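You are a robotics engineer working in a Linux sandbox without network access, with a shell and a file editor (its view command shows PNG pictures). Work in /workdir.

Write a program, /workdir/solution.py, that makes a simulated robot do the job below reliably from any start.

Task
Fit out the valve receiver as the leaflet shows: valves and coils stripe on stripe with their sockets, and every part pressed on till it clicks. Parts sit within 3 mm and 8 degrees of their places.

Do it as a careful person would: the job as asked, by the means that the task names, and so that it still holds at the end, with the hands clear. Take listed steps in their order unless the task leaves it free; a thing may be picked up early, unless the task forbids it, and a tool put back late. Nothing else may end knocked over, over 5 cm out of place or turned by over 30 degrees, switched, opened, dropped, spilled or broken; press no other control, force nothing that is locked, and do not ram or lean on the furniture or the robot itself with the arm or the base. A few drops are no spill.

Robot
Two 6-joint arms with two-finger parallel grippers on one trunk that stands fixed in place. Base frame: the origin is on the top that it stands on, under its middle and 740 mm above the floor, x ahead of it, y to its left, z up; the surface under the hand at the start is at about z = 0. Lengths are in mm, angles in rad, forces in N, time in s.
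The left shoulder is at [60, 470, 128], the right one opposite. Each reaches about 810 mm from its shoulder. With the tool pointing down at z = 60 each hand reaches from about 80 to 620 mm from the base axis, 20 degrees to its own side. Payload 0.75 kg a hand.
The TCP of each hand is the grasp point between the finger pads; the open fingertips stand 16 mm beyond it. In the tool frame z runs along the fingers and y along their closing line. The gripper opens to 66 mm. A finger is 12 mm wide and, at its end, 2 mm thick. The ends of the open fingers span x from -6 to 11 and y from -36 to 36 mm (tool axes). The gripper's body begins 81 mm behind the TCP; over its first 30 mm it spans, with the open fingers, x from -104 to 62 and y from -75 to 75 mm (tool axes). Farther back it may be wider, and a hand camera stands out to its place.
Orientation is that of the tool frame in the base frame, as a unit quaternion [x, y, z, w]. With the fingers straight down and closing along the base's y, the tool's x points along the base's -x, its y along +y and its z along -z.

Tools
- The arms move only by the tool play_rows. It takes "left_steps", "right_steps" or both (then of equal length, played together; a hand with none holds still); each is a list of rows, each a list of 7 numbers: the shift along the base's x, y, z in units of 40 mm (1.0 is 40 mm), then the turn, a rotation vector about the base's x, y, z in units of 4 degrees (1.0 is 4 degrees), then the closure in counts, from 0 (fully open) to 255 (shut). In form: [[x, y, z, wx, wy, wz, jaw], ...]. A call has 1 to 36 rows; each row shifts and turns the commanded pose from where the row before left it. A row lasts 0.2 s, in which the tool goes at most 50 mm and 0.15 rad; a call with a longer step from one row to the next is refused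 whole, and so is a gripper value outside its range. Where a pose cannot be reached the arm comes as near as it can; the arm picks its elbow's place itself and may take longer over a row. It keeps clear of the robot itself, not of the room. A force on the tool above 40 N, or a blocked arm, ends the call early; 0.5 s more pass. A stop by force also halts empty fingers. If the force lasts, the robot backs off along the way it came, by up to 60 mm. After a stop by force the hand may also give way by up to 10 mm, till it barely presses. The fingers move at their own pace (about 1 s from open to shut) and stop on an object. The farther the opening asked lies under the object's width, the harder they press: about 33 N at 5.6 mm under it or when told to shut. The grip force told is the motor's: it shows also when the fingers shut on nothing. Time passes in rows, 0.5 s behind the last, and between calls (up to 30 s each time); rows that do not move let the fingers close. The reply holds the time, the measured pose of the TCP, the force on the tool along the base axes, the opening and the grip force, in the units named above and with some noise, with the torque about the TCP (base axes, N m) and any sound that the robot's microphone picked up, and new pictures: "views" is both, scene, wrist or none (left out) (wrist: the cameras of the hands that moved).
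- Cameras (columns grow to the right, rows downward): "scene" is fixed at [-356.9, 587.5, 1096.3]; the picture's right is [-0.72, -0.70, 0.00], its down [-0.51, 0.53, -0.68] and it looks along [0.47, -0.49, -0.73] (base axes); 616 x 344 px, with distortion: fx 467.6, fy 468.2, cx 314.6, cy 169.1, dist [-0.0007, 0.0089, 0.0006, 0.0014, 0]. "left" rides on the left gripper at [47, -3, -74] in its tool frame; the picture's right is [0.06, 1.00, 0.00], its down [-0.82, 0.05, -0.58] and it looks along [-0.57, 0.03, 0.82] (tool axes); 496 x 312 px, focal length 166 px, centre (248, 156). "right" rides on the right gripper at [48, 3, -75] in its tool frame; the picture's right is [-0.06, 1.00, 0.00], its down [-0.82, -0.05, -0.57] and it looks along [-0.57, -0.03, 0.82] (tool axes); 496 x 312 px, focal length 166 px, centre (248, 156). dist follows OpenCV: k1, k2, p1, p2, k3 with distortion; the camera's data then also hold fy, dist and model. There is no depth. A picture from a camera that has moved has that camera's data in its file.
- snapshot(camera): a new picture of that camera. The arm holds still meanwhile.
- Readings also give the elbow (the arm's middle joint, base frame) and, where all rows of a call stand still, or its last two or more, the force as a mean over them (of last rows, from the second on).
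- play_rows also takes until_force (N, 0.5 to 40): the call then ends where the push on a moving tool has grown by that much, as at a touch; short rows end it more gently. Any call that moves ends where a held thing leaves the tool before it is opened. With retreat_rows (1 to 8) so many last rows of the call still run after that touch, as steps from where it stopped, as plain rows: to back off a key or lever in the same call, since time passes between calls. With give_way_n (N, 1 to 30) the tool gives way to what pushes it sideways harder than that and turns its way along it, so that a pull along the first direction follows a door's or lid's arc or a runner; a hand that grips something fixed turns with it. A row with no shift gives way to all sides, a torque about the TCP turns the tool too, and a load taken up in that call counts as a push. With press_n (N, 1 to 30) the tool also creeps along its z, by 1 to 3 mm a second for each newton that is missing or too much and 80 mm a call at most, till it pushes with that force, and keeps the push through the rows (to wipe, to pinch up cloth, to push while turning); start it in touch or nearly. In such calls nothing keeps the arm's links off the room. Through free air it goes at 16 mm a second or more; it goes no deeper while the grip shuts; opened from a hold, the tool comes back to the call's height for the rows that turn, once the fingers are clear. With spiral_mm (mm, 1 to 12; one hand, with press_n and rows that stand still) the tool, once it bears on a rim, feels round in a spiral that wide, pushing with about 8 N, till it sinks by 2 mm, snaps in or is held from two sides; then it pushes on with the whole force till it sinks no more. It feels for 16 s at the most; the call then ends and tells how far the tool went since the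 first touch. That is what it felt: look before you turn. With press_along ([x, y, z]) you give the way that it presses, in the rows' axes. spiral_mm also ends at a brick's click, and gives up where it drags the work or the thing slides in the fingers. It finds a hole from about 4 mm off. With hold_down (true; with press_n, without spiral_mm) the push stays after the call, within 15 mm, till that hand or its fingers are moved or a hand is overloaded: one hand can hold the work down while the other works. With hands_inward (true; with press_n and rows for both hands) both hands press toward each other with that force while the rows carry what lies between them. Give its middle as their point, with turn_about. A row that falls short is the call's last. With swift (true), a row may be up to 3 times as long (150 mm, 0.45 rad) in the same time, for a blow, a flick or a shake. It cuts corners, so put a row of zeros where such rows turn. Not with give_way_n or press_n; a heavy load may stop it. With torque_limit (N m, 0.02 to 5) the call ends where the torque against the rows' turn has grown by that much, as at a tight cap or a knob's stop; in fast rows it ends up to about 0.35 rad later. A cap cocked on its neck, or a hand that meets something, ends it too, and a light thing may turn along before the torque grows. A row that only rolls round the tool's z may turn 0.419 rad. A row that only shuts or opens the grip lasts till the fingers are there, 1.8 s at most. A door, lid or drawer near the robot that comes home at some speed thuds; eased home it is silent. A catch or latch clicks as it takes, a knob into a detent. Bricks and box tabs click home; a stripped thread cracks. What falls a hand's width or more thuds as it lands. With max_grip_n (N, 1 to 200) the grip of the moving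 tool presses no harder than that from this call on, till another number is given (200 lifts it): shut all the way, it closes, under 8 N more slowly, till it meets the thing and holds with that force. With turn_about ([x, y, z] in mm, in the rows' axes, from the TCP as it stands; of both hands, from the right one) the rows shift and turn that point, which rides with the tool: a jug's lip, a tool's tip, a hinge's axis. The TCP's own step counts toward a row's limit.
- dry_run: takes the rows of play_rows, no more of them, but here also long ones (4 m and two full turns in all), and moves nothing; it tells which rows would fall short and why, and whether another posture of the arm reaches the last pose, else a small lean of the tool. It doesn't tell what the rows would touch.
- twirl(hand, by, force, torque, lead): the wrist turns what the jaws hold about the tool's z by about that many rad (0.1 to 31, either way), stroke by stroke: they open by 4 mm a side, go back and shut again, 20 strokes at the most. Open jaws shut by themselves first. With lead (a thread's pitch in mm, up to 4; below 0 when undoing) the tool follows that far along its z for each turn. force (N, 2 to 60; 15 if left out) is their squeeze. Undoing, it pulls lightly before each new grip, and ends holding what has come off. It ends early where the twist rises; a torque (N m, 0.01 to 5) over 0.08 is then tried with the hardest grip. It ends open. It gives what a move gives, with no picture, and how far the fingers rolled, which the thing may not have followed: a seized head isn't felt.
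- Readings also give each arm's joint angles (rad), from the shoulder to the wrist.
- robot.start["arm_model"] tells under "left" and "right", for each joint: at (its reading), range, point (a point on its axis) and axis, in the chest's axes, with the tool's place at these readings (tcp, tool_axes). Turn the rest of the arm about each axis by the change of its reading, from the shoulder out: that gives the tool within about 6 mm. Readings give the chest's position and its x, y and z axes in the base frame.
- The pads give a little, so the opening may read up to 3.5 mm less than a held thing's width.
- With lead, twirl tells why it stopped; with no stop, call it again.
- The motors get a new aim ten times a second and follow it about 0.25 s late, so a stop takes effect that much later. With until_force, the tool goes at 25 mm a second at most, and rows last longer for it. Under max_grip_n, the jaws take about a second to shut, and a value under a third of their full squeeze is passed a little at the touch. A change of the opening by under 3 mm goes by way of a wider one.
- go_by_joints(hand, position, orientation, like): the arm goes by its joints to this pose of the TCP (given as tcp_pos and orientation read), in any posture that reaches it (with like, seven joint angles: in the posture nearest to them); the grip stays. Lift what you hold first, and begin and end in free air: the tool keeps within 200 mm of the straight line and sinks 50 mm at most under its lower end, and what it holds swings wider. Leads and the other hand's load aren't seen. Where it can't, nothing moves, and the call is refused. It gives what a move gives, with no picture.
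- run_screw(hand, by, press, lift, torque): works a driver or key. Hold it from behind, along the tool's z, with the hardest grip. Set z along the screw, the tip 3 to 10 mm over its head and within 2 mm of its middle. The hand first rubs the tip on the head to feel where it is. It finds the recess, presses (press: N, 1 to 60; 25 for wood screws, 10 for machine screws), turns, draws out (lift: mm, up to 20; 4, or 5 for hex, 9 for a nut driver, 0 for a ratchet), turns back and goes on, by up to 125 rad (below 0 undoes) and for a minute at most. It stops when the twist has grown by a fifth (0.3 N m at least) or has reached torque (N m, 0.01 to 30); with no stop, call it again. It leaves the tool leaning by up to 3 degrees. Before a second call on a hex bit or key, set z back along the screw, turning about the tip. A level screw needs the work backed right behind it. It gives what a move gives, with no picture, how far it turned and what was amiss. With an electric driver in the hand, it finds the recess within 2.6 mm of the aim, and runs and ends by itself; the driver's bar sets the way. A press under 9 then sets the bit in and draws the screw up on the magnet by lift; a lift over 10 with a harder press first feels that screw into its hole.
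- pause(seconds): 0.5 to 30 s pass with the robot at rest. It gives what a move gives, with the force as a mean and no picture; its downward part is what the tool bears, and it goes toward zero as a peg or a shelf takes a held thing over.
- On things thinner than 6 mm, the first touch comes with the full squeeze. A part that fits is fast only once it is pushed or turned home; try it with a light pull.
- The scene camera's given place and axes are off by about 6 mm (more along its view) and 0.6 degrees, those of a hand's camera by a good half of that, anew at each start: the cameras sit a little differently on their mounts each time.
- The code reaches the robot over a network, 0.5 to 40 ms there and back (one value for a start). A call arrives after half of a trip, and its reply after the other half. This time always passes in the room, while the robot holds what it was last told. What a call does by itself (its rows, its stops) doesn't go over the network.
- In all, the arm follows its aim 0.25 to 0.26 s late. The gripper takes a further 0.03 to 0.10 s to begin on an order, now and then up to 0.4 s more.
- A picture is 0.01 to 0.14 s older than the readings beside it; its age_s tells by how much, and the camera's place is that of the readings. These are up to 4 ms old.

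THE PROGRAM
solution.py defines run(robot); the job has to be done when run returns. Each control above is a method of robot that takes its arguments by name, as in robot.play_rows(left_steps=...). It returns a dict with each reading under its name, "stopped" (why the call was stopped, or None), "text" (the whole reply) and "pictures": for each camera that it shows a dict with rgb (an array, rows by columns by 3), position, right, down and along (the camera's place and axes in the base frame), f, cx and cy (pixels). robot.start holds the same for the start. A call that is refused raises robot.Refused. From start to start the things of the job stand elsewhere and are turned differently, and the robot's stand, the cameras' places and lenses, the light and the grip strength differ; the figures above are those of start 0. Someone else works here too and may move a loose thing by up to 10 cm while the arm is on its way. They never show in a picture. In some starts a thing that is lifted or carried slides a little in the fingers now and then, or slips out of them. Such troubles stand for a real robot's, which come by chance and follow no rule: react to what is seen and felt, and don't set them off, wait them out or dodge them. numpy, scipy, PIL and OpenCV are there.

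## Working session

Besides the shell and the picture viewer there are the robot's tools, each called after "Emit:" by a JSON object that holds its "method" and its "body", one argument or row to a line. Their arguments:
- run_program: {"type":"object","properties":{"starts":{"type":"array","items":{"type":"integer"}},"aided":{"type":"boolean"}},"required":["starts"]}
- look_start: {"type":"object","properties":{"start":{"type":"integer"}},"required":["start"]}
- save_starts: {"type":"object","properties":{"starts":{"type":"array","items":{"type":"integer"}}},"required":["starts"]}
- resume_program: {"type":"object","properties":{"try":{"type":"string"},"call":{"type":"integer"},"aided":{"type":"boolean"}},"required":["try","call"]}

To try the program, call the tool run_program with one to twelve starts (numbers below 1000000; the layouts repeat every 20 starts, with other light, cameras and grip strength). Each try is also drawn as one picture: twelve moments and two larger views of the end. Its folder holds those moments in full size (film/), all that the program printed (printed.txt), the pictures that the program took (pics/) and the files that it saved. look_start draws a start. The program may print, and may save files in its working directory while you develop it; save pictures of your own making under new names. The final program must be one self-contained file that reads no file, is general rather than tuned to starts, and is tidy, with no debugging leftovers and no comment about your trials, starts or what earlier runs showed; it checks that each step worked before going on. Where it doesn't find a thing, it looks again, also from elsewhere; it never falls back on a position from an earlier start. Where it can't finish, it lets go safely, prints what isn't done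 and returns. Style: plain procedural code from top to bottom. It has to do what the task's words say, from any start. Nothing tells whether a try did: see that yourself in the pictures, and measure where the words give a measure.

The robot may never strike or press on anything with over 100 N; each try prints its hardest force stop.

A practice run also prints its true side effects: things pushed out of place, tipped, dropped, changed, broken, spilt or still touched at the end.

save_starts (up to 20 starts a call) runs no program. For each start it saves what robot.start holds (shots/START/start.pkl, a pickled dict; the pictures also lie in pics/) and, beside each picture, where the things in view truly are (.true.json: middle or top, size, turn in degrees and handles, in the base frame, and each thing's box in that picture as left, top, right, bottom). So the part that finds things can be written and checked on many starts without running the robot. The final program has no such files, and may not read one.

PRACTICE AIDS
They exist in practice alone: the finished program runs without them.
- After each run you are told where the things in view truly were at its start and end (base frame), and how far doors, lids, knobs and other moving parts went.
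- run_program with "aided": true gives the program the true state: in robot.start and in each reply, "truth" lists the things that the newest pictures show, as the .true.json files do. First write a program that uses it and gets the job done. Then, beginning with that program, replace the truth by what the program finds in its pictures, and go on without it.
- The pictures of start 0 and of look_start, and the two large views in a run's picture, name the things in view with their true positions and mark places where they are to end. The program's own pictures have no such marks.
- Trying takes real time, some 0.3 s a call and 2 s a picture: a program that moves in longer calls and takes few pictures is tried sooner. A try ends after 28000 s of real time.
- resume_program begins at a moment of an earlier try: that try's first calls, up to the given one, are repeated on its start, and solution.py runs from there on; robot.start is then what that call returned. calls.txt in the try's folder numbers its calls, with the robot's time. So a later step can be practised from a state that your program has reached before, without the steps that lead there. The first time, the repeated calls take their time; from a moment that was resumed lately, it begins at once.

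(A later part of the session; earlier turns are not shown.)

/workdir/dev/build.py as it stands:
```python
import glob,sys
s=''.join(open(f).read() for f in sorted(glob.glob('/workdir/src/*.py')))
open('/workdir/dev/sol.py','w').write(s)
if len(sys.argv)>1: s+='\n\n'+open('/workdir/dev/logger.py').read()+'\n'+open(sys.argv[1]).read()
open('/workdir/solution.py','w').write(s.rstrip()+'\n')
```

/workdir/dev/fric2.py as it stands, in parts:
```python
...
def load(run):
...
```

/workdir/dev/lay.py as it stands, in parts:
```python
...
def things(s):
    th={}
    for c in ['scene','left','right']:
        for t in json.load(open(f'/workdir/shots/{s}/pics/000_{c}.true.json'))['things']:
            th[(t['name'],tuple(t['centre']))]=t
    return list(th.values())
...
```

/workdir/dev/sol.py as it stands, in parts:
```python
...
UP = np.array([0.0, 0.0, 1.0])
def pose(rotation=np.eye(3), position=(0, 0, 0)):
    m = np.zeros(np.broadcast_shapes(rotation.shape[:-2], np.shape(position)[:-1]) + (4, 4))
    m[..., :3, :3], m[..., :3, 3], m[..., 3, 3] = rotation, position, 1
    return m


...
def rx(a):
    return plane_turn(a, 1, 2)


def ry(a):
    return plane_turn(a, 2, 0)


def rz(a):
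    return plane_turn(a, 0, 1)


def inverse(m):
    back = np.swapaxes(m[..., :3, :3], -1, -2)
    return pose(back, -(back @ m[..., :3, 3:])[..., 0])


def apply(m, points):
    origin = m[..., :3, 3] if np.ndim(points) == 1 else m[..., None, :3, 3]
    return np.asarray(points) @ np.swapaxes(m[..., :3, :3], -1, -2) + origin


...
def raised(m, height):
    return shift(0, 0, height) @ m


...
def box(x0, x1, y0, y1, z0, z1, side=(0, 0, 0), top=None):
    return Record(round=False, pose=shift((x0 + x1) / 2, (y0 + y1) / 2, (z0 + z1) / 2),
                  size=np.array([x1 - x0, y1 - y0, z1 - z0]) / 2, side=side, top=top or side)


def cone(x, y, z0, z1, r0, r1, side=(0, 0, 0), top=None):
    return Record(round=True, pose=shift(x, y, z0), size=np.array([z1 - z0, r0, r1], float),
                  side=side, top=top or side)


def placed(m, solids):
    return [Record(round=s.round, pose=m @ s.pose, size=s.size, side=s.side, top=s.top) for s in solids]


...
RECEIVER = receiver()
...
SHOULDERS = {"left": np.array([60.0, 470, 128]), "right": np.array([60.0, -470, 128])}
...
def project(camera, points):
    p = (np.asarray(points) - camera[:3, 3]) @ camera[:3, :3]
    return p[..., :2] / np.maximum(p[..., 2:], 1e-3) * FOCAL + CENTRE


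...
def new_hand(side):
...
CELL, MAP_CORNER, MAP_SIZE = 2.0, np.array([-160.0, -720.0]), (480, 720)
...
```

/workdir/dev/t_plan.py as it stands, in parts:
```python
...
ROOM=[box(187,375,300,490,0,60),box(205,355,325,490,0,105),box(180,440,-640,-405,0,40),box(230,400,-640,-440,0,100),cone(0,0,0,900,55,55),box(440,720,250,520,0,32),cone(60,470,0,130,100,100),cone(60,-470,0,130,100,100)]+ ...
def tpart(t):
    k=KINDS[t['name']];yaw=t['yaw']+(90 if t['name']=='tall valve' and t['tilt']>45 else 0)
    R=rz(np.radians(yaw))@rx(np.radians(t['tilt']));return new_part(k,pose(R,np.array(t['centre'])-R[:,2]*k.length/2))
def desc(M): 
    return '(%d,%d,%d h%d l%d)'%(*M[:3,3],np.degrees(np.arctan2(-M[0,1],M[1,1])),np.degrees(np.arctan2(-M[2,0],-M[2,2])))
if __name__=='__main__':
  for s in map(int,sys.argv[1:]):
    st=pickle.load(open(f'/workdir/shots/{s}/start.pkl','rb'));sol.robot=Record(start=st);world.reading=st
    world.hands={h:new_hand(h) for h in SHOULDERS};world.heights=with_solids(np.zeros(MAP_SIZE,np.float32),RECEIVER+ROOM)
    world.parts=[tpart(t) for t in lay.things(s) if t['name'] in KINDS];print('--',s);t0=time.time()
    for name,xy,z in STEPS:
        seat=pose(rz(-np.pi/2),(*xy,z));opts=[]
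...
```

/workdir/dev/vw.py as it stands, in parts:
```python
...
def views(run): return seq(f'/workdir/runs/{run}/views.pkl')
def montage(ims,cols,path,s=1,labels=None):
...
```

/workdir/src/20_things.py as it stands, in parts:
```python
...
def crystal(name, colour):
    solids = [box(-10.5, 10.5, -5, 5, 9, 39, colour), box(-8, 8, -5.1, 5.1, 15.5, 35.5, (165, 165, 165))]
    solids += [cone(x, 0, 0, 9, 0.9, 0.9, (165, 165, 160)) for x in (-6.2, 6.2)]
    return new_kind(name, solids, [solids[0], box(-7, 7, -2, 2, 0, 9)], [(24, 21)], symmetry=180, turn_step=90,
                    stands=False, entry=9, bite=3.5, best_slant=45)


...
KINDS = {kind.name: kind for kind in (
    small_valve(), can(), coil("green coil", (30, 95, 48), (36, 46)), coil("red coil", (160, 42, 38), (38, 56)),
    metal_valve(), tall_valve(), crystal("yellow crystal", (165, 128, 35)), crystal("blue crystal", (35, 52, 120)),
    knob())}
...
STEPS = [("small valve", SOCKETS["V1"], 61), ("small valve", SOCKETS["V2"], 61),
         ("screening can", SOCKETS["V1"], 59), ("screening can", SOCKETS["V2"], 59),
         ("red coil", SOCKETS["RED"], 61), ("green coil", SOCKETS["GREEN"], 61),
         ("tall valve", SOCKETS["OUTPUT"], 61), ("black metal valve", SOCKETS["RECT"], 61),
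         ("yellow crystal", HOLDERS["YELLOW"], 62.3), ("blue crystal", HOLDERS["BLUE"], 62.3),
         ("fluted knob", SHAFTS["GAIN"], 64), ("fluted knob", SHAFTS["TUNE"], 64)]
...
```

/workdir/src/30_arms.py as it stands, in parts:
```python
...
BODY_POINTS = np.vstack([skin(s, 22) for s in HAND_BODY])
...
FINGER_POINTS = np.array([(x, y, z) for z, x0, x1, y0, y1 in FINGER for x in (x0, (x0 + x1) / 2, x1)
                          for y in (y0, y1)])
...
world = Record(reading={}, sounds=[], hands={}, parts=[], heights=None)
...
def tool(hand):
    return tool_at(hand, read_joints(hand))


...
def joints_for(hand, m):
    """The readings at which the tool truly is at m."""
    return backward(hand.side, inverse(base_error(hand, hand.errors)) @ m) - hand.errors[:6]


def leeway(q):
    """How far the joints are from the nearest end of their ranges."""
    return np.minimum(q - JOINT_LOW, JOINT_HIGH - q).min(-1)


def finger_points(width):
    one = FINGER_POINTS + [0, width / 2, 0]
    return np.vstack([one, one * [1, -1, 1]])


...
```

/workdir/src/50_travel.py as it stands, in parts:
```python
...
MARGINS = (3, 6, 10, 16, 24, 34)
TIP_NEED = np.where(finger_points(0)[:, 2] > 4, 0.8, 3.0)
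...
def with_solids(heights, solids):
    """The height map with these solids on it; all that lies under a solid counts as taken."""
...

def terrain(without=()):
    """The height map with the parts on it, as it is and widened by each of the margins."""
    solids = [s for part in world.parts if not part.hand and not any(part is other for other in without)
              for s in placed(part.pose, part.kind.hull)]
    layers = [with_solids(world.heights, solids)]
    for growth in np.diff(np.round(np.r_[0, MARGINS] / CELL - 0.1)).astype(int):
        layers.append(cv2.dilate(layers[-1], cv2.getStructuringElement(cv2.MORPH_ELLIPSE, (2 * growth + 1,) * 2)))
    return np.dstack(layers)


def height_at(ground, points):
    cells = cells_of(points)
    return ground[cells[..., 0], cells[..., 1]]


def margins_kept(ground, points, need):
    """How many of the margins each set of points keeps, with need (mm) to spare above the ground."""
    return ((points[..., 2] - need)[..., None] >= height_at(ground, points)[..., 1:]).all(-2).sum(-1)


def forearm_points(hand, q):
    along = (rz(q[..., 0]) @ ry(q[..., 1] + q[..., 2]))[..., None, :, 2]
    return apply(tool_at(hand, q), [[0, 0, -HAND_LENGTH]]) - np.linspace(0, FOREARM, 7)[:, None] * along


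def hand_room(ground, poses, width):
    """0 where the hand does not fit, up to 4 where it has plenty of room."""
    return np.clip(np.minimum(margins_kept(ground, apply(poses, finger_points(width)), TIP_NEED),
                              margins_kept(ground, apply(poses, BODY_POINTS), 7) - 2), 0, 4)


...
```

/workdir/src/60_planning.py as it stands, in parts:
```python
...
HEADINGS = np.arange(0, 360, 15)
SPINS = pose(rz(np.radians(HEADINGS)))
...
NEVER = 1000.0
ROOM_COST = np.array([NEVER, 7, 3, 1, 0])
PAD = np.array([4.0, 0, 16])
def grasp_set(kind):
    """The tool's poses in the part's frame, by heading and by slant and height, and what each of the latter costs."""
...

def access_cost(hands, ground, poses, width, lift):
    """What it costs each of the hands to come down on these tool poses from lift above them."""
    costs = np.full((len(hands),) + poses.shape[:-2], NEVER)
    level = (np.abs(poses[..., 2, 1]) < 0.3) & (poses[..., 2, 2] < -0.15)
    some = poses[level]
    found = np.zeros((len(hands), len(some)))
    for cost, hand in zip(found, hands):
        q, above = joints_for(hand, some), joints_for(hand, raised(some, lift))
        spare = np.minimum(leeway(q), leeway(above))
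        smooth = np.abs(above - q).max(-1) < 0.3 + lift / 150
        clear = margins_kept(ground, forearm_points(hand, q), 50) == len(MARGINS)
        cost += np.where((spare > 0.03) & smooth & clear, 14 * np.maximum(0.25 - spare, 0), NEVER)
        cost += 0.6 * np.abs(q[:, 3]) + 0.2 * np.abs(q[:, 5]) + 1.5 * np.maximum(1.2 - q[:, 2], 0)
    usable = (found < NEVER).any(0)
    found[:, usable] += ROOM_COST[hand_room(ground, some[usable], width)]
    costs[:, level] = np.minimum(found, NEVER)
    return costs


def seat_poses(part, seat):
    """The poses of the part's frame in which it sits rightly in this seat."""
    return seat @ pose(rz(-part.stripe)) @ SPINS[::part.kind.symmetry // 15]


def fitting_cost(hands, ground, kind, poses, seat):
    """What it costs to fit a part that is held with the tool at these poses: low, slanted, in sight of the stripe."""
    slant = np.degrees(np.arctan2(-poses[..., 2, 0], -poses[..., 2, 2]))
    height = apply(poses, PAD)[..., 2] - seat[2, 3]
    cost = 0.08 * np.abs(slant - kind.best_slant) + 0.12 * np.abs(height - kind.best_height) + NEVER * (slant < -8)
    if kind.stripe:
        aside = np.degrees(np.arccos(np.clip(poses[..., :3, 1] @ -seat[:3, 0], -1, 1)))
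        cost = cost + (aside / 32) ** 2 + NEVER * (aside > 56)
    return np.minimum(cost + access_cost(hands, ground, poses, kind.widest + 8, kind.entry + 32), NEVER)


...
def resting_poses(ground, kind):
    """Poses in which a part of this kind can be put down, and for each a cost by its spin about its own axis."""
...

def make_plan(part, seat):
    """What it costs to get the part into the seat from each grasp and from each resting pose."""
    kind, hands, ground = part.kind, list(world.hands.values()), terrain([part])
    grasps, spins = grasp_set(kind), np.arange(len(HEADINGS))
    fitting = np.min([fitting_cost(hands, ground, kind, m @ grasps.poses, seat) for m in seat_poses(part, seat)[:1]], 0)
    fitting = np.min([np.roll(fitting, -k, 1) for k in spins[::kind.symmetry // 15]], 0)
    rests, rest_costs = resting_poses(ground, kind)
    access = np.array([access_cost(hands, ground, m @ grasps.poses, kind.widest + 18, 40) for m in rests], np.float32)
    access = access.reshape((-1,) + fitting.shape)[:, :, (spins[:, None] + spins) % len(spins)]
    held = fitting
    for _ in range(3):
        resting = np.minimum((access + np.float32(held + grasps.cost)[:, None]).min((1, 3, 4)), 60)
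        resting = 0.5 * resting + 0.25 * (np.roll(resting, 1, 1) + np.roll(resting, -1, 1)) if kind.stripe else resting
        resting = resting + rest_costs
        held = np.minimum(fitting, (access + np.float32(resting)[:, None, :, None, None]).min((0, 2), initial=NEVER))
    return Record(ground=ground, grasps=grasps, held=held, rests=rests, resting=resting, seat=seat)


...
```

```bash
cd /workdir; python3 - <<'E'
p='/workdir/src/50_travel.py';s=open(p).read()
s=s.replace('''def terrain(without=()):
    """The height map with the parts on it, as it is and widened by each of the margins."""
    solids = [s for part in world.parts if not part.hand and not any(part is other for other in without)
              for s in placed(part.pose, part.kind.hull)]
    layers = [with_solids(world.heights, solids)]
''','''def part_solids(without=(), shape="hull"):
    """The solids of the parts that no hand holds."""
    parts = [part for part in world.parts if not part.hand and not any(part is other for other in without)]
    return [s for part in parts for s in placed(part.pose, getattr(part.kind, shape))]


def terrain(without=(), more=()):
    """The height map with the parts on it, as it is and widened by each of the margins."""
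    layers = [with_solids(world.heights, part_solids(without) + list(more))]
''')
s=s.replace('''    """How many of the margins each set of points keeps, with need (mm) to spare above the ground."""
    return ((points[..., 2] - need)[..., None] >= height_at(ground, points)[..., 1:]).all(-2).sum(-1)
''','''    """How many of the margins each set of points keeps, with need (mm) to spare above the ground; -1 if it touches."""
    return ((points[..., 2] - need)[..., None] >= height_at(ground, points)).all(-2).sum(-1) - 1
''')
s=s.replace('''    """0 where the hand does not fit, up to 4 where it has plenty of room."""
    return np.clip(np.minimum(margins_kept(ground, apply(poses, finger_points(width)), TIP_NEED),
                              margins_kept(ground, apply(poses, BODY_POINTS), 7) - 2), 0, 4)
''','''    """0 where the hand does not fit, 1 where it only just does, up to 5 where it has plenty of room."""
    return np.clip(np.minimum(margins_kept(ground, apply(poses, finger_points(width)), TIP_NEED) + 1,
                              margins_kept(ground, apply(poses, BODY_POINTS), 7) - 1), 0, 5)
''')
open(p,'w').write(s)
p='/workdir/src/30_arms.py';s=open(p).read()
s=s.replace('''    one = FINGER_POINTS + [0, width / 2, 0]
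    return np.vstack([one, one * [1, -1, 1]])
''','''    one = FINGER_POINTS + np.multiply.outer(width, [[0, 0.5, 0]])
    return np.concatenate([one, one * [1, -1, 1]], -2)
''')
open(p,'w').write(s)
p='/workdir/src/60_planning.py';s=open(p).read()
s=s.replace("ROOM_COST = np.array([NEVER, 7, 3, 1, 0])","ROOM_COST = np.array([NEVER, 20, 7, 3, 1, 0])\nWIDE, NARROW = 18.0, 7.0")
a=s.index('def access_cost');b=s.index('def seat_poses')
s=s[:a]+'''def access_cost(hands, ground, poses, width, lift):
    """What it costs each of the hands to come down on these tool poses from lift above, round a part this wide."""
    costs = np.full((len(hands),) + poses.shape[:-2], NEVER)
    level = (np.abs(poses[..., 2, 1]) < 0.3) & (poses[..., 2, 2] < -0.15)
    some, width = poses[level], np.broadcast_to(width, level.shape)[level]
    found = np.zeros((len(hands), len(some)))
    for cost, hand in zip(found, hands):
        q, above = joints_for(hand, some), joints_for(hand, raised(some, lift))
        spare = np.minimum(leeway(q), leeway(above))
        smooth = np.abs(above - q).max(-1) < 0.3 + lift / 150
        clear = margins_kept(ground, forearm_points(hand, q), 50) == len(MARGINS)
        cost += np.where((spare > 0.03) & smooth & clear, 14 * np.maximum(0.25 - spare, 0), NEVER)
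        cost += 0.6 * np.abs(q[:, 3]) + 0.2 * np.abs(q[:, 5]) + 1.5 * np.maximum(1.2 - q[:, 2], 0)
    usable = (found < NEVER).any(0)
    some, width = some[usable], width[usable]
    found[:, usable] += np.minimum(ROOM_COST[hand_room(ground, some, width + WIDE)],
                                   ROOM_COST[hand_room(ground, some, width + NARROW)] + 2.5)
    costs[:, level] = np.minimum(found, NEVER)
    return costs


def passing_width(kind, m, width):
    """The width that the fingers must clear on their way down to a grip this wide on a part at m."""
    return np.where(np.abs(m[..., 2, 2]) < 0.5, width, kind.widest)


'''+s[b:]
s=s.replace("kind.widest + 8, kind.entry + 32","kind.widest - 6, kind.entry + 32")
a=s.index('def make_plan')
s=s[:a]+'''def make_plan(part, seat, ground):
    """What it costs to get the part into the seat from each grasp: at once, and by putting it down on the way."""
    kind, hands, spins = part.kind, list(world.hands.values()), np.arange(len(HEADINGS))
    grasps = grasp_set(kind)
    fitting = fitting_cost(hands, ground, kind, seat_poses(part, seat)[0] @ grasps.poses, seat)
    fitting = np.min([np.roll(fitting, -k, 1) for k in spins[::kind.symmetry // 15]], 0)
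    rests, rest_costs = resting_poses(ground, kind)
    access = [access_cost(hands, ground, m @ grasps.poses, passing_width(kind, m, grasps.width), 40) for m in rests]
    access = np.float32(access).reshape((-1,) + fitting.shape)[:, :, (spins[:, None] + spins) % len(spins)]
    by_resting = NEVER
    for _ in range(3):
        held = np.float32(np.minimum(fitting, by_resting) + grasps.cost)
        resting = np.minimum((access + held[:, None]).min((1, 3, 4)), 80)
        if kind.stripe:
            resting = 0.5 * resting + 0.25 * (np.roll(resting, 1, 1) + np.roll(resting, -1, 1))
        resting = resting + rest_costs
        by_resting = (access + np.float32(resting)[:, None, :, None, None]).min((0, 2), initial=NEVER)
    return Record(grasps=grasps, fitting=fitting, by_resting=by_resting, rests=rests, resting=resting, seat=seat)


def choose_grasp(part, plan, ground, may_fit):
    """The best way to begin: its cost, its hand, the tool's pose in the part's frame, and the part's width there."""
    hands, grasps = list(world.hands.values()), plan.grasps
    costs = access_cost(hands, ground, part.pose @ grasps.poses, passing_width(part.kind, part.pose, grasps.width), 40)
    costs = costs + grasps.cost + np.minimum(plan.by_resting, plan.fitting + NEVER * (not may_fit))
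    for side, grasp in part.failures:
        costs[list(world.hands).index(side)] += 4 * np.exp(-np.abs(grasps.poses - grasp)[..., :3, :3].sum((-1, -2)))
    hand, heading, choice = np.unravel_index(costs.argmin(), costs.shape)
    return Record(cost=costs.min(), hand=hands[hand], grasp=grasps.poses[heading, choice], width=grasps.width[choice])


def choose_target(hand, plan, ground, may_fit):
    """The best way on with the part in the hand: its cost, the pose to bring it to, and whether that is its seat."""
    part, grasp = hand.held, inverse(hand.grip)
    seats, rests = seat_poses(part, plan.seat), (plan.rests[:, None] @ SPINS).reshape(-1, 4, 4)
    fitting = fitting_cost([hand], ground, part.kind, seats @ grasp, plan.seat)[0] + NEVER * (not may_fit)
    resting = access_cost([hand], ground, rests @ grasp, part.kind.widest, 40)[0] + plan.resting.ravel()
    targets = np.concatenate([seats, rests])
    costs = np.r_[fitting, resting] + np.linalg.norm(targets[:, :3, 3] - tool(hand)[:3, 3], axis=1) / 400
    return Record(cost=costs.min(), pose=targets[costs.argmin()], fits=costs.argmin() < len(seats))


'''
open(p,'w').write(s)
p='/workdir/src/20_things.py';s=open(p).read()
s=s.replace("[(24, 21)], symmetry=180","[(17, 21), (24, 21), (31, 21)],\n                    symmetry=180").replace("turn_step=90,\n                    stands=False","turn_step=90, stands=False").replace("best_slant=45)","best_slant=45, best_height=24)")
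open(p,'w').write(s)
p='/workdir/dev/t_plan.py';s=open(p).read()
a=s.index('ROOM=');b=s.index('def tpart')
s=s[:a]+"ROOM=[cone(278,398,0,60,100,100),cone(278,398,0,110,75,75),cone(315,-515,0,40,95,95),cone(315,-515,0,100,65,65),cone(0,0,0,900,55,55),box(440,720,250,520,0,32),cone(60,470,0,130,100,100),cone(60,-470,0,130,100,100)]+[box(560+k*9,760,-274,146,0,25*(k+1)) for k in range(11)]\n"+s[b:]
a=s.index("    for name,xy,z in STEPS")
s=s[:a]+'''    def hop(p,plan,may):
        g=terrain([p]);c=choose_grasp(p,plan,g,may)
        if c.cost>100: return ' STUCK %s'%p.pose[:3,3],None,c.cost
        hand=c.hand;hand.held=p;hand.grip=inverse(c.grasp);t=choose_target(hand,plan,g,may);hand.held=None
        o=' |%s r%d h%d %s>%s%s'%(hand.side[0],hand_room(g,p.pose@c.grasp,c.width+NARROW),apply(c.grasp,PAD)[2],desc(p.pose@c.grasp),desc(t.pose@c.grasp),' c%.0f'%t.cost if t.fits else 'S' if t.pose[2,2]>.9 else 'LIE');p.pose=t.pose
        return o,t.fits,c.cost
    seats=[pose(rz(-np.pi/2),(*xy,z)) for _,xy,z in STEPS];taken=[]
    for i,(name,xy,z) in enumerate(STEPS):
        for p in world.parts:
            if p.kind.name==name and not any(p is t for t in taken):
                j=max(k for k,st in enumerate(STEPS) if st[0]==name)
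                ghosts=[x for k in range(j) if k<i or STEPS[k][0]!=name or 1 for x in placed(seats[k],KINDS[STEPS[k][0]].hull)]
                early=[q for q in world.parts if [st[0] for st in STEPS].index(q.kind.name)<i]
                g=terrain([p],ghosts);plan=make_plan(p,seats[j],g);later=choose_grasp(p,plan,terrain([p]+early,ghosts),True).cost;now=choose_grasp(p,plan,terrain([p]),False).cost
                if now<min(later-3,100): print('EARLY',name[:8],'%.0f %.0f'%(now,later),hop(p,plan,False)[0])
                taken.append(p)
    for (name,xy,z),seat in zip(STEPS,seats):
        opts=[]
        for p in world.parts:
            if p.kind.name==name and not p.seated:
                g=terrain([p]);plan=make_plan(p,seat,g);opts.append((choose_grasp(p,plan,g,True).cost,p,plan))
        if not opts: continue
        c,p,plan=min(opts,key=lambda o:o[0]);out='%-8s %.0f'%(name[:8],c)
        for k in range(4):
            o,fit,_=hop(p,plan,True);out+=o
            if fit is not False and fit is not np.False_: break
        p.pose=seat;p.seated=True
        if c>float(LIM): print(out)
    print('time %.1f'%(time.time()-t0))
'''
s=s.replace("if __name__=='__main__':\n  for s in map(int,sys.argv[1:]):","if __name__=='__main__':\n  LIM=sys.argv[1]\n  for s in map(int,sys.argv[2:]):")
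open(p,'w').write(s)
E
python3 dev/build.py; (python3 dev/t_plan.py 33 0 1 2 3 4 5 6 7 8 9 > /tmp/a.txt & python3 dev/t_plan.py 33 10 11 12 13 14 15 16 17 18 19 > /tmp/b.txt; wait); cat /tmp/a.txt /tmp/b.txt | grep -v ^time | cut -c1-230
```

```text
-- 0
EARLY fluted k 20 1001  |l r2 h7 (505,43,33 h-20 l11)>(149,-91,23 h-105 l11)S
green co 1001 STUCK [ 480.5 -113.2   24.7]
blue cry 1001 STUCK [ 264.5 -265.    14. ]
-- 1
EARLY fluted k 21 1001  |l r2 h7 (502,36,33 h-19 l11)>(148,90,23 h-180 l11)S
blue cry 1001 STUCK [522.1 -13.7  14. ]
-- 2
tall val 1002 STUCK [ 518.8 -110.3   24.1]
-- 3
yellow c 1001 STUCK [ 543.5 -266.9   14. ]
-- 4
EARLY screenin 11 15  |l r5 h64 (511,45,90 h-46 l22)>(129,170,80 h-75 l22)S
black me 1003 STUCK [544.3 -12.4  27.7]
-- 5
EARLY small va 39 1001  |l r3 h25 (500,60,33 h5 l16)>(141,261,23 h-135 l18)LIE
-- 6
blue cry 1001 STUCK [ 547.8 -287.1   14. ]
-- 7
red coil 1008 STUCK [488.7  -9.8  24.7]
black me 1003 STUCK [ 529.8 -261.6   28.7]
yellow c 1001 STUCK [ 475.3 -347.8   14. ]
-- 8
tall val 1002 STUCK [503.1 -92.4  24.1]
yellow c 1001 STUCK [ 260.  -302.8   14. ]
-- 9
small va 1001 STUCK [496.7 -46.6  25.4]
blue cry 1001 STUCK [207.7  48.9  10. ]
-- 10
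small va 1001 STUCK [460.6 120.9  24.7]
tall val 1001 STUCK [ 432.  -333.8   24.1]
-- 11
-- 12
small va 1001 STUCK [547.6 -44.   16.4]
red coil 42 |r r2 h52 (252,-85,32 h-55 l1)>(138,-228,23 h135 l0)LIE |r r5 h33 (145,-235,21 h135 l-38)>(184,-261,46 h164 l52)S |r r5 h48 (177,-258,63 h-30 l32)>(429,-11,124 h0 l32) c9
-- 13
small va 1001 STUCK [ 498.3 -160.    24.7]
green co 1001 STUCK [504.7  25.   24.3]
-- 14
EARLY fluted k 34 1001  |r r1 h6 (518,-38,32 h59 l22)>(140,-140,22 h119 l22)S
yellow c 41 |r r1 h17 (525,-295,28 h37 l18)>(176,-260,19 h0 l18)LIE |r r5 h23 (191,-260,17 h0 l-14)>(298,-80,93 h0 l75) c5
-- 15
EARLY screenin 11 24  |r r5 h64 (501,19,89 h40 l32)>(239,97,88 h74 l32)S
black me 37 |r r2 h66 (485,-167,30 h-172 l13)>(166,-113,24 h45 l18)LIE |r r5 h61 (169,-110,22 h45 l-14)>(124,-198,69 h-15 l75)S |r r5 h19 (132,-200,34 h-180 l32)>(363,-121,95 h15 l32) c3
-- 16
red coil 1008 STUCK [ 476.1 -220.5   21.4]
-- 17
EARLY small va 27 33  |l r4 h23 (438,128,31 h-20 l-1)>(256,160,31 h0 l0)LIE
black me 1003 STUCK [ 483.3 -157.3   27.9]
yellow c 1001 STUCK [ 210.9 -355.4    5. ]
fluted k 1001 STUCK [514.    2.    9.5]
-- 18
blue cry 1001 STUCK [529.7  -0.2  14. ]
-- 19
green co 1001 STUCK [ 509.  -280.3   24.3]
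tall val 1002 STUCK [ 508.9 -181.6   24.1]
fluted k 1001 STUCK [515.   -2.    9.5]
```

```bash
cd /workdir; cat > dev/t_leaf.py <<'E'
import sys,pickle;sys.path.insert(0,'/workdir/dev')
import sol,numpy as np,cv2,vw
from sol import *
np.set_printoptions(precision=0,suppress=True)
st=pickle.load(open('/workdir/shots/2/start.pkl','rb'));p=st['pictures']['scene'];print({k:v for k,v in p.items() if k!='rgb'})
R=np.c_[p['right'],p['down'],p['along']];o=np.array(p['position'])
for px,z in(((128.2,101.2),265),((238.8,50.6),265),((274,131.8),2)):
    d=R@[(px[0]-p['cx'])/p['f'],(px[1]-p['cy'])/p['f'],1];print(o+d*(z-o[2])/d[2])
V=vw.views('006_start2');ims=[]
for i,v in enumerate(V):
    c=v['camera'];u=project(c,np.array([[600,-60,60.]]))[0]
    if 0<u[0]<496 and 0<u[1]<312 and c[0,3]>330: print(i,v['tag'],c[:3,3],v['q']);ims.append(v['rgb'])
vw.montage(ims[:9],3,'v/a.png',1.1)
E
python3 dev/t_leaf.py
```

```text
{'position': array([-386.,  675.,  919.]), 'right': array([-1., -1.,  0.]), 'down': array([-0.,  0., -1.]), 'along': array([ 0., -1., -1.]), 'f': 467.6, 'cx': 314.6, 'cy': 169.1, 'fy': 468.2, 'dist': array([-0.,  0.,  0.,  0.,  0.]), 'model': 'radial', 'age_s': 0.134}
[707. 157. 265.]
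[ 712. -252.  265.]
[ 581. -259.    2.]
2 cal [358. 144. 297.] 0.5004946459448563
6 cal [ 359. -276.  297.] 0.47061430547442107
14 ('screening can', (np.float64(472.0), np.float64(191.0), np.float64(56.0))) [350. 233. 128.] 0.17704863575755309
15 ('screening can', (np.float64(472.0), np.float64(191.0), np.float64(56.0))) [491. 319. 126.] 0.163026662185724
20 ('screening can', (np.float64(406.0), np.float64(127.0), np.float64(56.0))) [339. 237. 131.] 0.30007804666647264
26 ('tall valve', (np.float64(512.0), np.float64(-55.0), np.float64(30.0))) [514. -48. 171.] 0.2193244174606347
27 ('tall valve', (np.float64(512.0), np.float64(-55.0), np.float64(30.0))) [413. -19. 154.] 0.22005893388595768
28 ('tall valve', (np.float64(512.0), np.float64(-55.0), np.float64(30.0))) [ 459. -145.  154.] 0.15942663666266543
39 ('yellow crystal', (np.float64(535.0), np.float64(-301.0), np.float64(20.0))) [ 558. -418.   78.] 0.2582000008067766
40 ('yellow crystal', (np.float64(535.0), np.float64(-301.0), np.float64(20.0))) [ 416. -300.   76.] 0.08967293438743806
```

View /workdir/v/a.png

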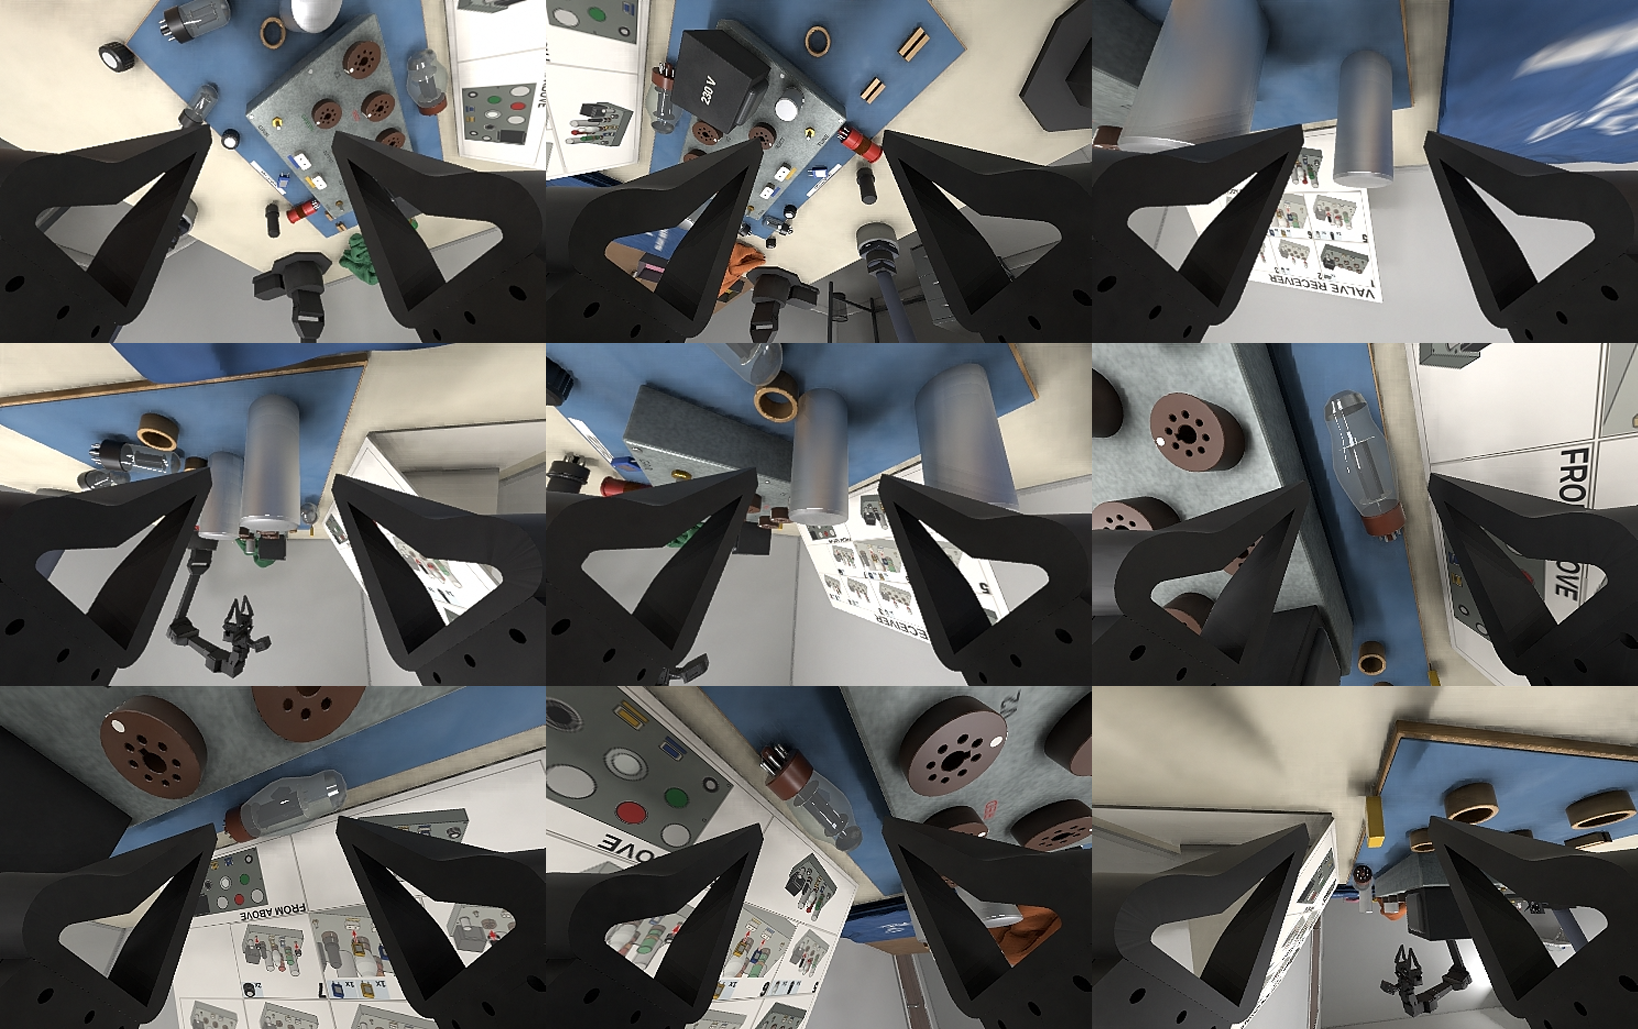

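```bash
cd /workdir; cat > dev/t_leaf.py <<'E'
import sys,pickle;sys.path.insert(0,'/workdir/dev')
import sol,numpy as np,cv2,vw
from sol import *
np.set_printoptions(precision=1,suppress=True)
V=vw.views('006_start2')
ims=[]
for x0,le in((570,27),):
  L=pose(ry(np.radians(le)),(x0,-56,3))
  S=placed(L,[box(0,2,-210,210,0,297,(220,220,215))])
  for i in (2,6,14,15,20,26,27,39,28):
    v=V[i];im=v['rgb'].copy()
    for P in (apply(L,[[0,y,z] for y in np.arange(-210,211,10) for z in(0,297)]+[[0,y,z] for y in(-210,210) for z in np.arange(0,297,10)]),[[559.5,y,0] for y in np.arange(-266,155,10)]):
      for p in project(v['camera'],np.array(P,float)):
        if abs(p).max()<999: cv2.circle(im,tuple(map(int,np.rint(p))),1,(255,0,255),-1)
    ims.append(im)
vw.montage(ims[:9],3,'v/a.png',1.1)
E
python3 dev/t_leaf.py
```

```text
(no output)
```

View /workdir/v/a.png

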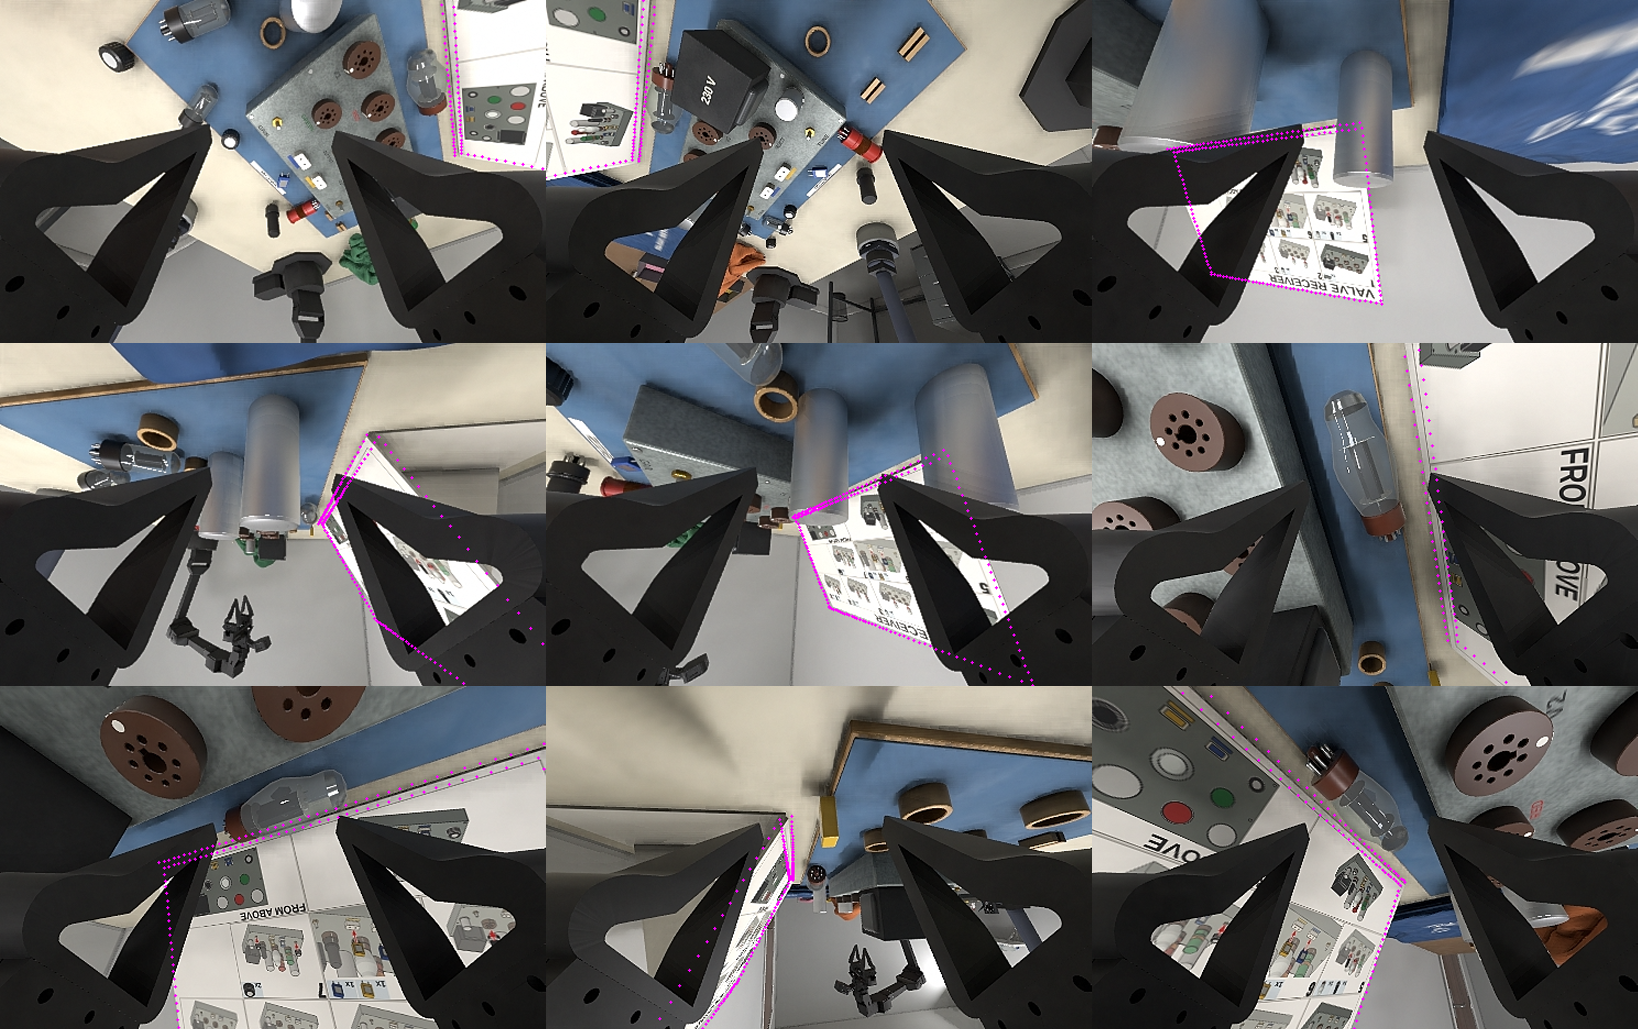

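```bash
cd /workdir; python3 - <<'E'
p='/workdir/dev/t_plan.py';s=open(p).read()
s=s.replace("+[box(560+k*9,760,-274,146,0,25*(k+1)) for k in range(11)]\n","""
def leaf(T):
    c=[t['centre'] for t in T if 'leaflet' in t['name']];x,y=c[0][:2] if c else (659,-64)
    return [box(x-96.5,x+96,y-210,y+210,0,4)]+[box(x-86+k*.51,x+96,y-210,y+210,0,k+8) for k in range(0,262,8)]
""").replace("RECEIVER+ROOM)","RECEIVER+ROOM+leaf(lay.things(s)))")
open(p,'w').write(s)
E
cat > dev/t_rich.py <<'E'
from t_plan import *
rng=np.random.default_rng(0)
for s in range(20):
    st=pickle.load(open(f'/workdir/shots/{s}/start.pkl','rb'));sol.robot=Record(start=st);world.reading=st
    world.hands={h:new_hand(h) for h in SHOULDERS};world.heights=with_solids(np.zeros(MAP_SIZE,np.float32),RECEIVER+ROOM+leaf(lay.things(s)))
    world.parts=[tpart(t) for t in lay.things(s) if t['name'] in KINDS];H=list(world.hands.values())
    g0=terrain(world.parts)
    for p in world.parts:
        k=p.kind;G=grasp_set(k)
        c=(access_cost(H,g0,p.pose@G.poses,passing_width(k,p.pose,G.width),40)+G.cost).min()
        if c<14: continue
        N=60000;sl=rng.uniform(-150,150,N);ro=rng.uniform(-40,40,N);ya=rng.uniform(-30,30,N);hi=rng.integers(len(k.holds),size=N);h,w=np.array(k.holds)[hi].T
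        stand=p.pose[2,2]>.8
        if stand: ro=rng.uniform(-180,180,N);ya=ya/2;sl=sl/2
        sn,cs=np.abs(np.sin(np.radians(sl))),np.abs(np.cos(np.radians(sl)));be=np.clip((k.bite-5*cs)/np.maximum(sn,.01),0,3+6*sn**2)
        if 'crystal' in k.name and not stand: ro=ro/4
        M=p.pose@pose(rz(np.radians(ro-90))@rx(np.radians(ya))@ry(np.pi-np.radians(sl)),h[:,None]*UP)@pose(position=be[:,None]*UP-PAD)
        if 'crystal' in k.name: M=pose(position=(10.5*np.abs(M[:,2,1]))[:,None]*UP)@M
        ok=np.array([np.minimum(leeway(joints_for(a,M)),leeway(joints_for(a,raised(M,25))))>.02 for a in H]);sel=np.nonzero(ok.any(0)&(M[:,2,2]<-.2))[0]
        r=np.concatenate([hand_room(g0,M[j],(w/np.cos(np.radians(ya))+abs(ya)*.2+NARROW)[j]) for j in np.array_split(sel,10)]) if len(sel) else np.zeros(1)
        out='%d %s %s c%.0f ik%d '%(s,k.name[:9],apply(p.pose,UP*k.length/2).round(),c,len(sel))
        for lev in sorted(set(r)-{0},reverse=True)[:2]:
            j=sel[r==lev];b=j[np.argmin(abs(ro[j])*(not stand)+abs(ya[j])*1.5)];out+='| r%d n%d: %s sl%d ro%d ya%d h%d '%(lev,len(j),'LR'[ok[:,b].argmax()],sl[b],ro[b],ya[b],h[b])
        print(out,flush=True)
E
cd dev; python3 t_rich.py
```

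```text
0 blue crys [ 250. -278.   14.] c1000 ik8476 | r4 n92: R sl83 ro4 ya0 h24 | r3 n1018: R sl76 ro1 ya3 h17 
1 blue crys [504. -21.  14.] c1000 ik9752 | r3 n1: R sl78 ro-2 ya0 h17 | r2 n2: R sl74 ro-1 ya18 h17 
2 tall valv [512. -55.  30.] c14 ik14267 | r3 n38: R sl78 ro-8 ya0 h23 | r2 n129: R sl98 ro-1 ya0 h66 
3 blue crys [ 192. -119.    5.] c23 ik24103 | r2 n485: L sl88 ro-1 ya0 h31 | r1 n1314: L sl72 ro0 ya0 h24 
3 yellow cr [ 531. -252.   14.] c1000 ik25024 | r4 n51: R sl94 ro-5 ya0 h24 | r3 n267: R sl94 ro0 ya0 h31 
4 black met [526. -50.  24.] c23 ik11507 | r4 n8: R sl77 ro2 ya-17 h23 | r3 n33: R sl75 ro0 ya-11 h23 
6 blue crys [ 530. -295.   14.] c1000 ik13709 | r5 n473: R sl77 ro0 ya-6 h17 | r4 n600: R sl87 ro-2 ya-6 h17 
7 red coil [524.   9.  24.] c1000 ik8960 | r4 n4: R sl107 ro12 ya7 h23 | r3 n14: R sl116 ro4 ya-10 h52 
7 yellow cr [ 490. -335.   14.] c1000 ik17981 | r1 n20: R sl83 ro0 ya25 h31 
8 yellow cr [ 244. -314.   14.] c1000 ik7195 | r5 n85: R sl98 ro0 ya17 h31 | r4 n260: R sl93 ro4 ya2 h31 
9 small val [523. -78.  24.] c1000 ik11825 | r2 n4: R sl109 ro0 ya-19 h23 | r1 n34: R sl83 ro5 ya0 h42 
9 blue crys [203.  30.  10.] c1000 ik23856 | r5 n1050: L sl87 ro7 ya0 h17 | r4 n61: L sl132 ro9 ya6 h31 
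12 small val [549. -85.  15.] c1000 ik11131 | r1 n1: L sl140 ro-8 ya-29 h23 
12 blue crys [ 192. -304.    5.] c15 ik10302 | r2 n454: R sl101 ro0 ya0 h31 | r1 n771: R sl99 ro0 ya0 h24 
13 small val [ 499. -119.   24.] c1000 ik14507 | r2 n6: R sl98 ro10 ya19 h58 | r1 n10: R sl91 ro4 ya2 h58 
13 green coi [504. -15.  25.] c27 ik14679 | r3 n2: R sl61 ro-9 ya0 h52 | r2 n64: R sl69 ro-1 ya-2 h52 
16 red coil [ 438. -230.   29.] c1000 ik16541 | r1 n22: R sl63 ro-35 ya0 h52 
17 black met [ 525. -161.   25.] c23 ik11496 | r2 n2: R sl107 ro3 ya20 h64 | r1 n95: R sl106 ro2 ya-2 h64 
17 yellow cr [ 193. -363.    5.] c1000 ik4609 | r5 n31: R sl111 ro2 ya0 h31 | r4 n142: R sl108 ro3 ya0 h24 
18 blue crys [515. -13.  14.] c1000 ik9003 | r2 n2: R sl73 ro0 ya20 h17 | r1 n2: R sl74 ro0 ya10 h17 
19 tall valv [ 506. -126.   30.] c1000 ik15086 | r2 n4: R sl84 ro12 ya-3 h23 | r1 n39: R sl135 ro-6 ya-7 h23 
19 green coi [ 469. -281.   25.] c1000 ik17492 | r1 n5: R sl48 ro-3 ya0 h52 
```

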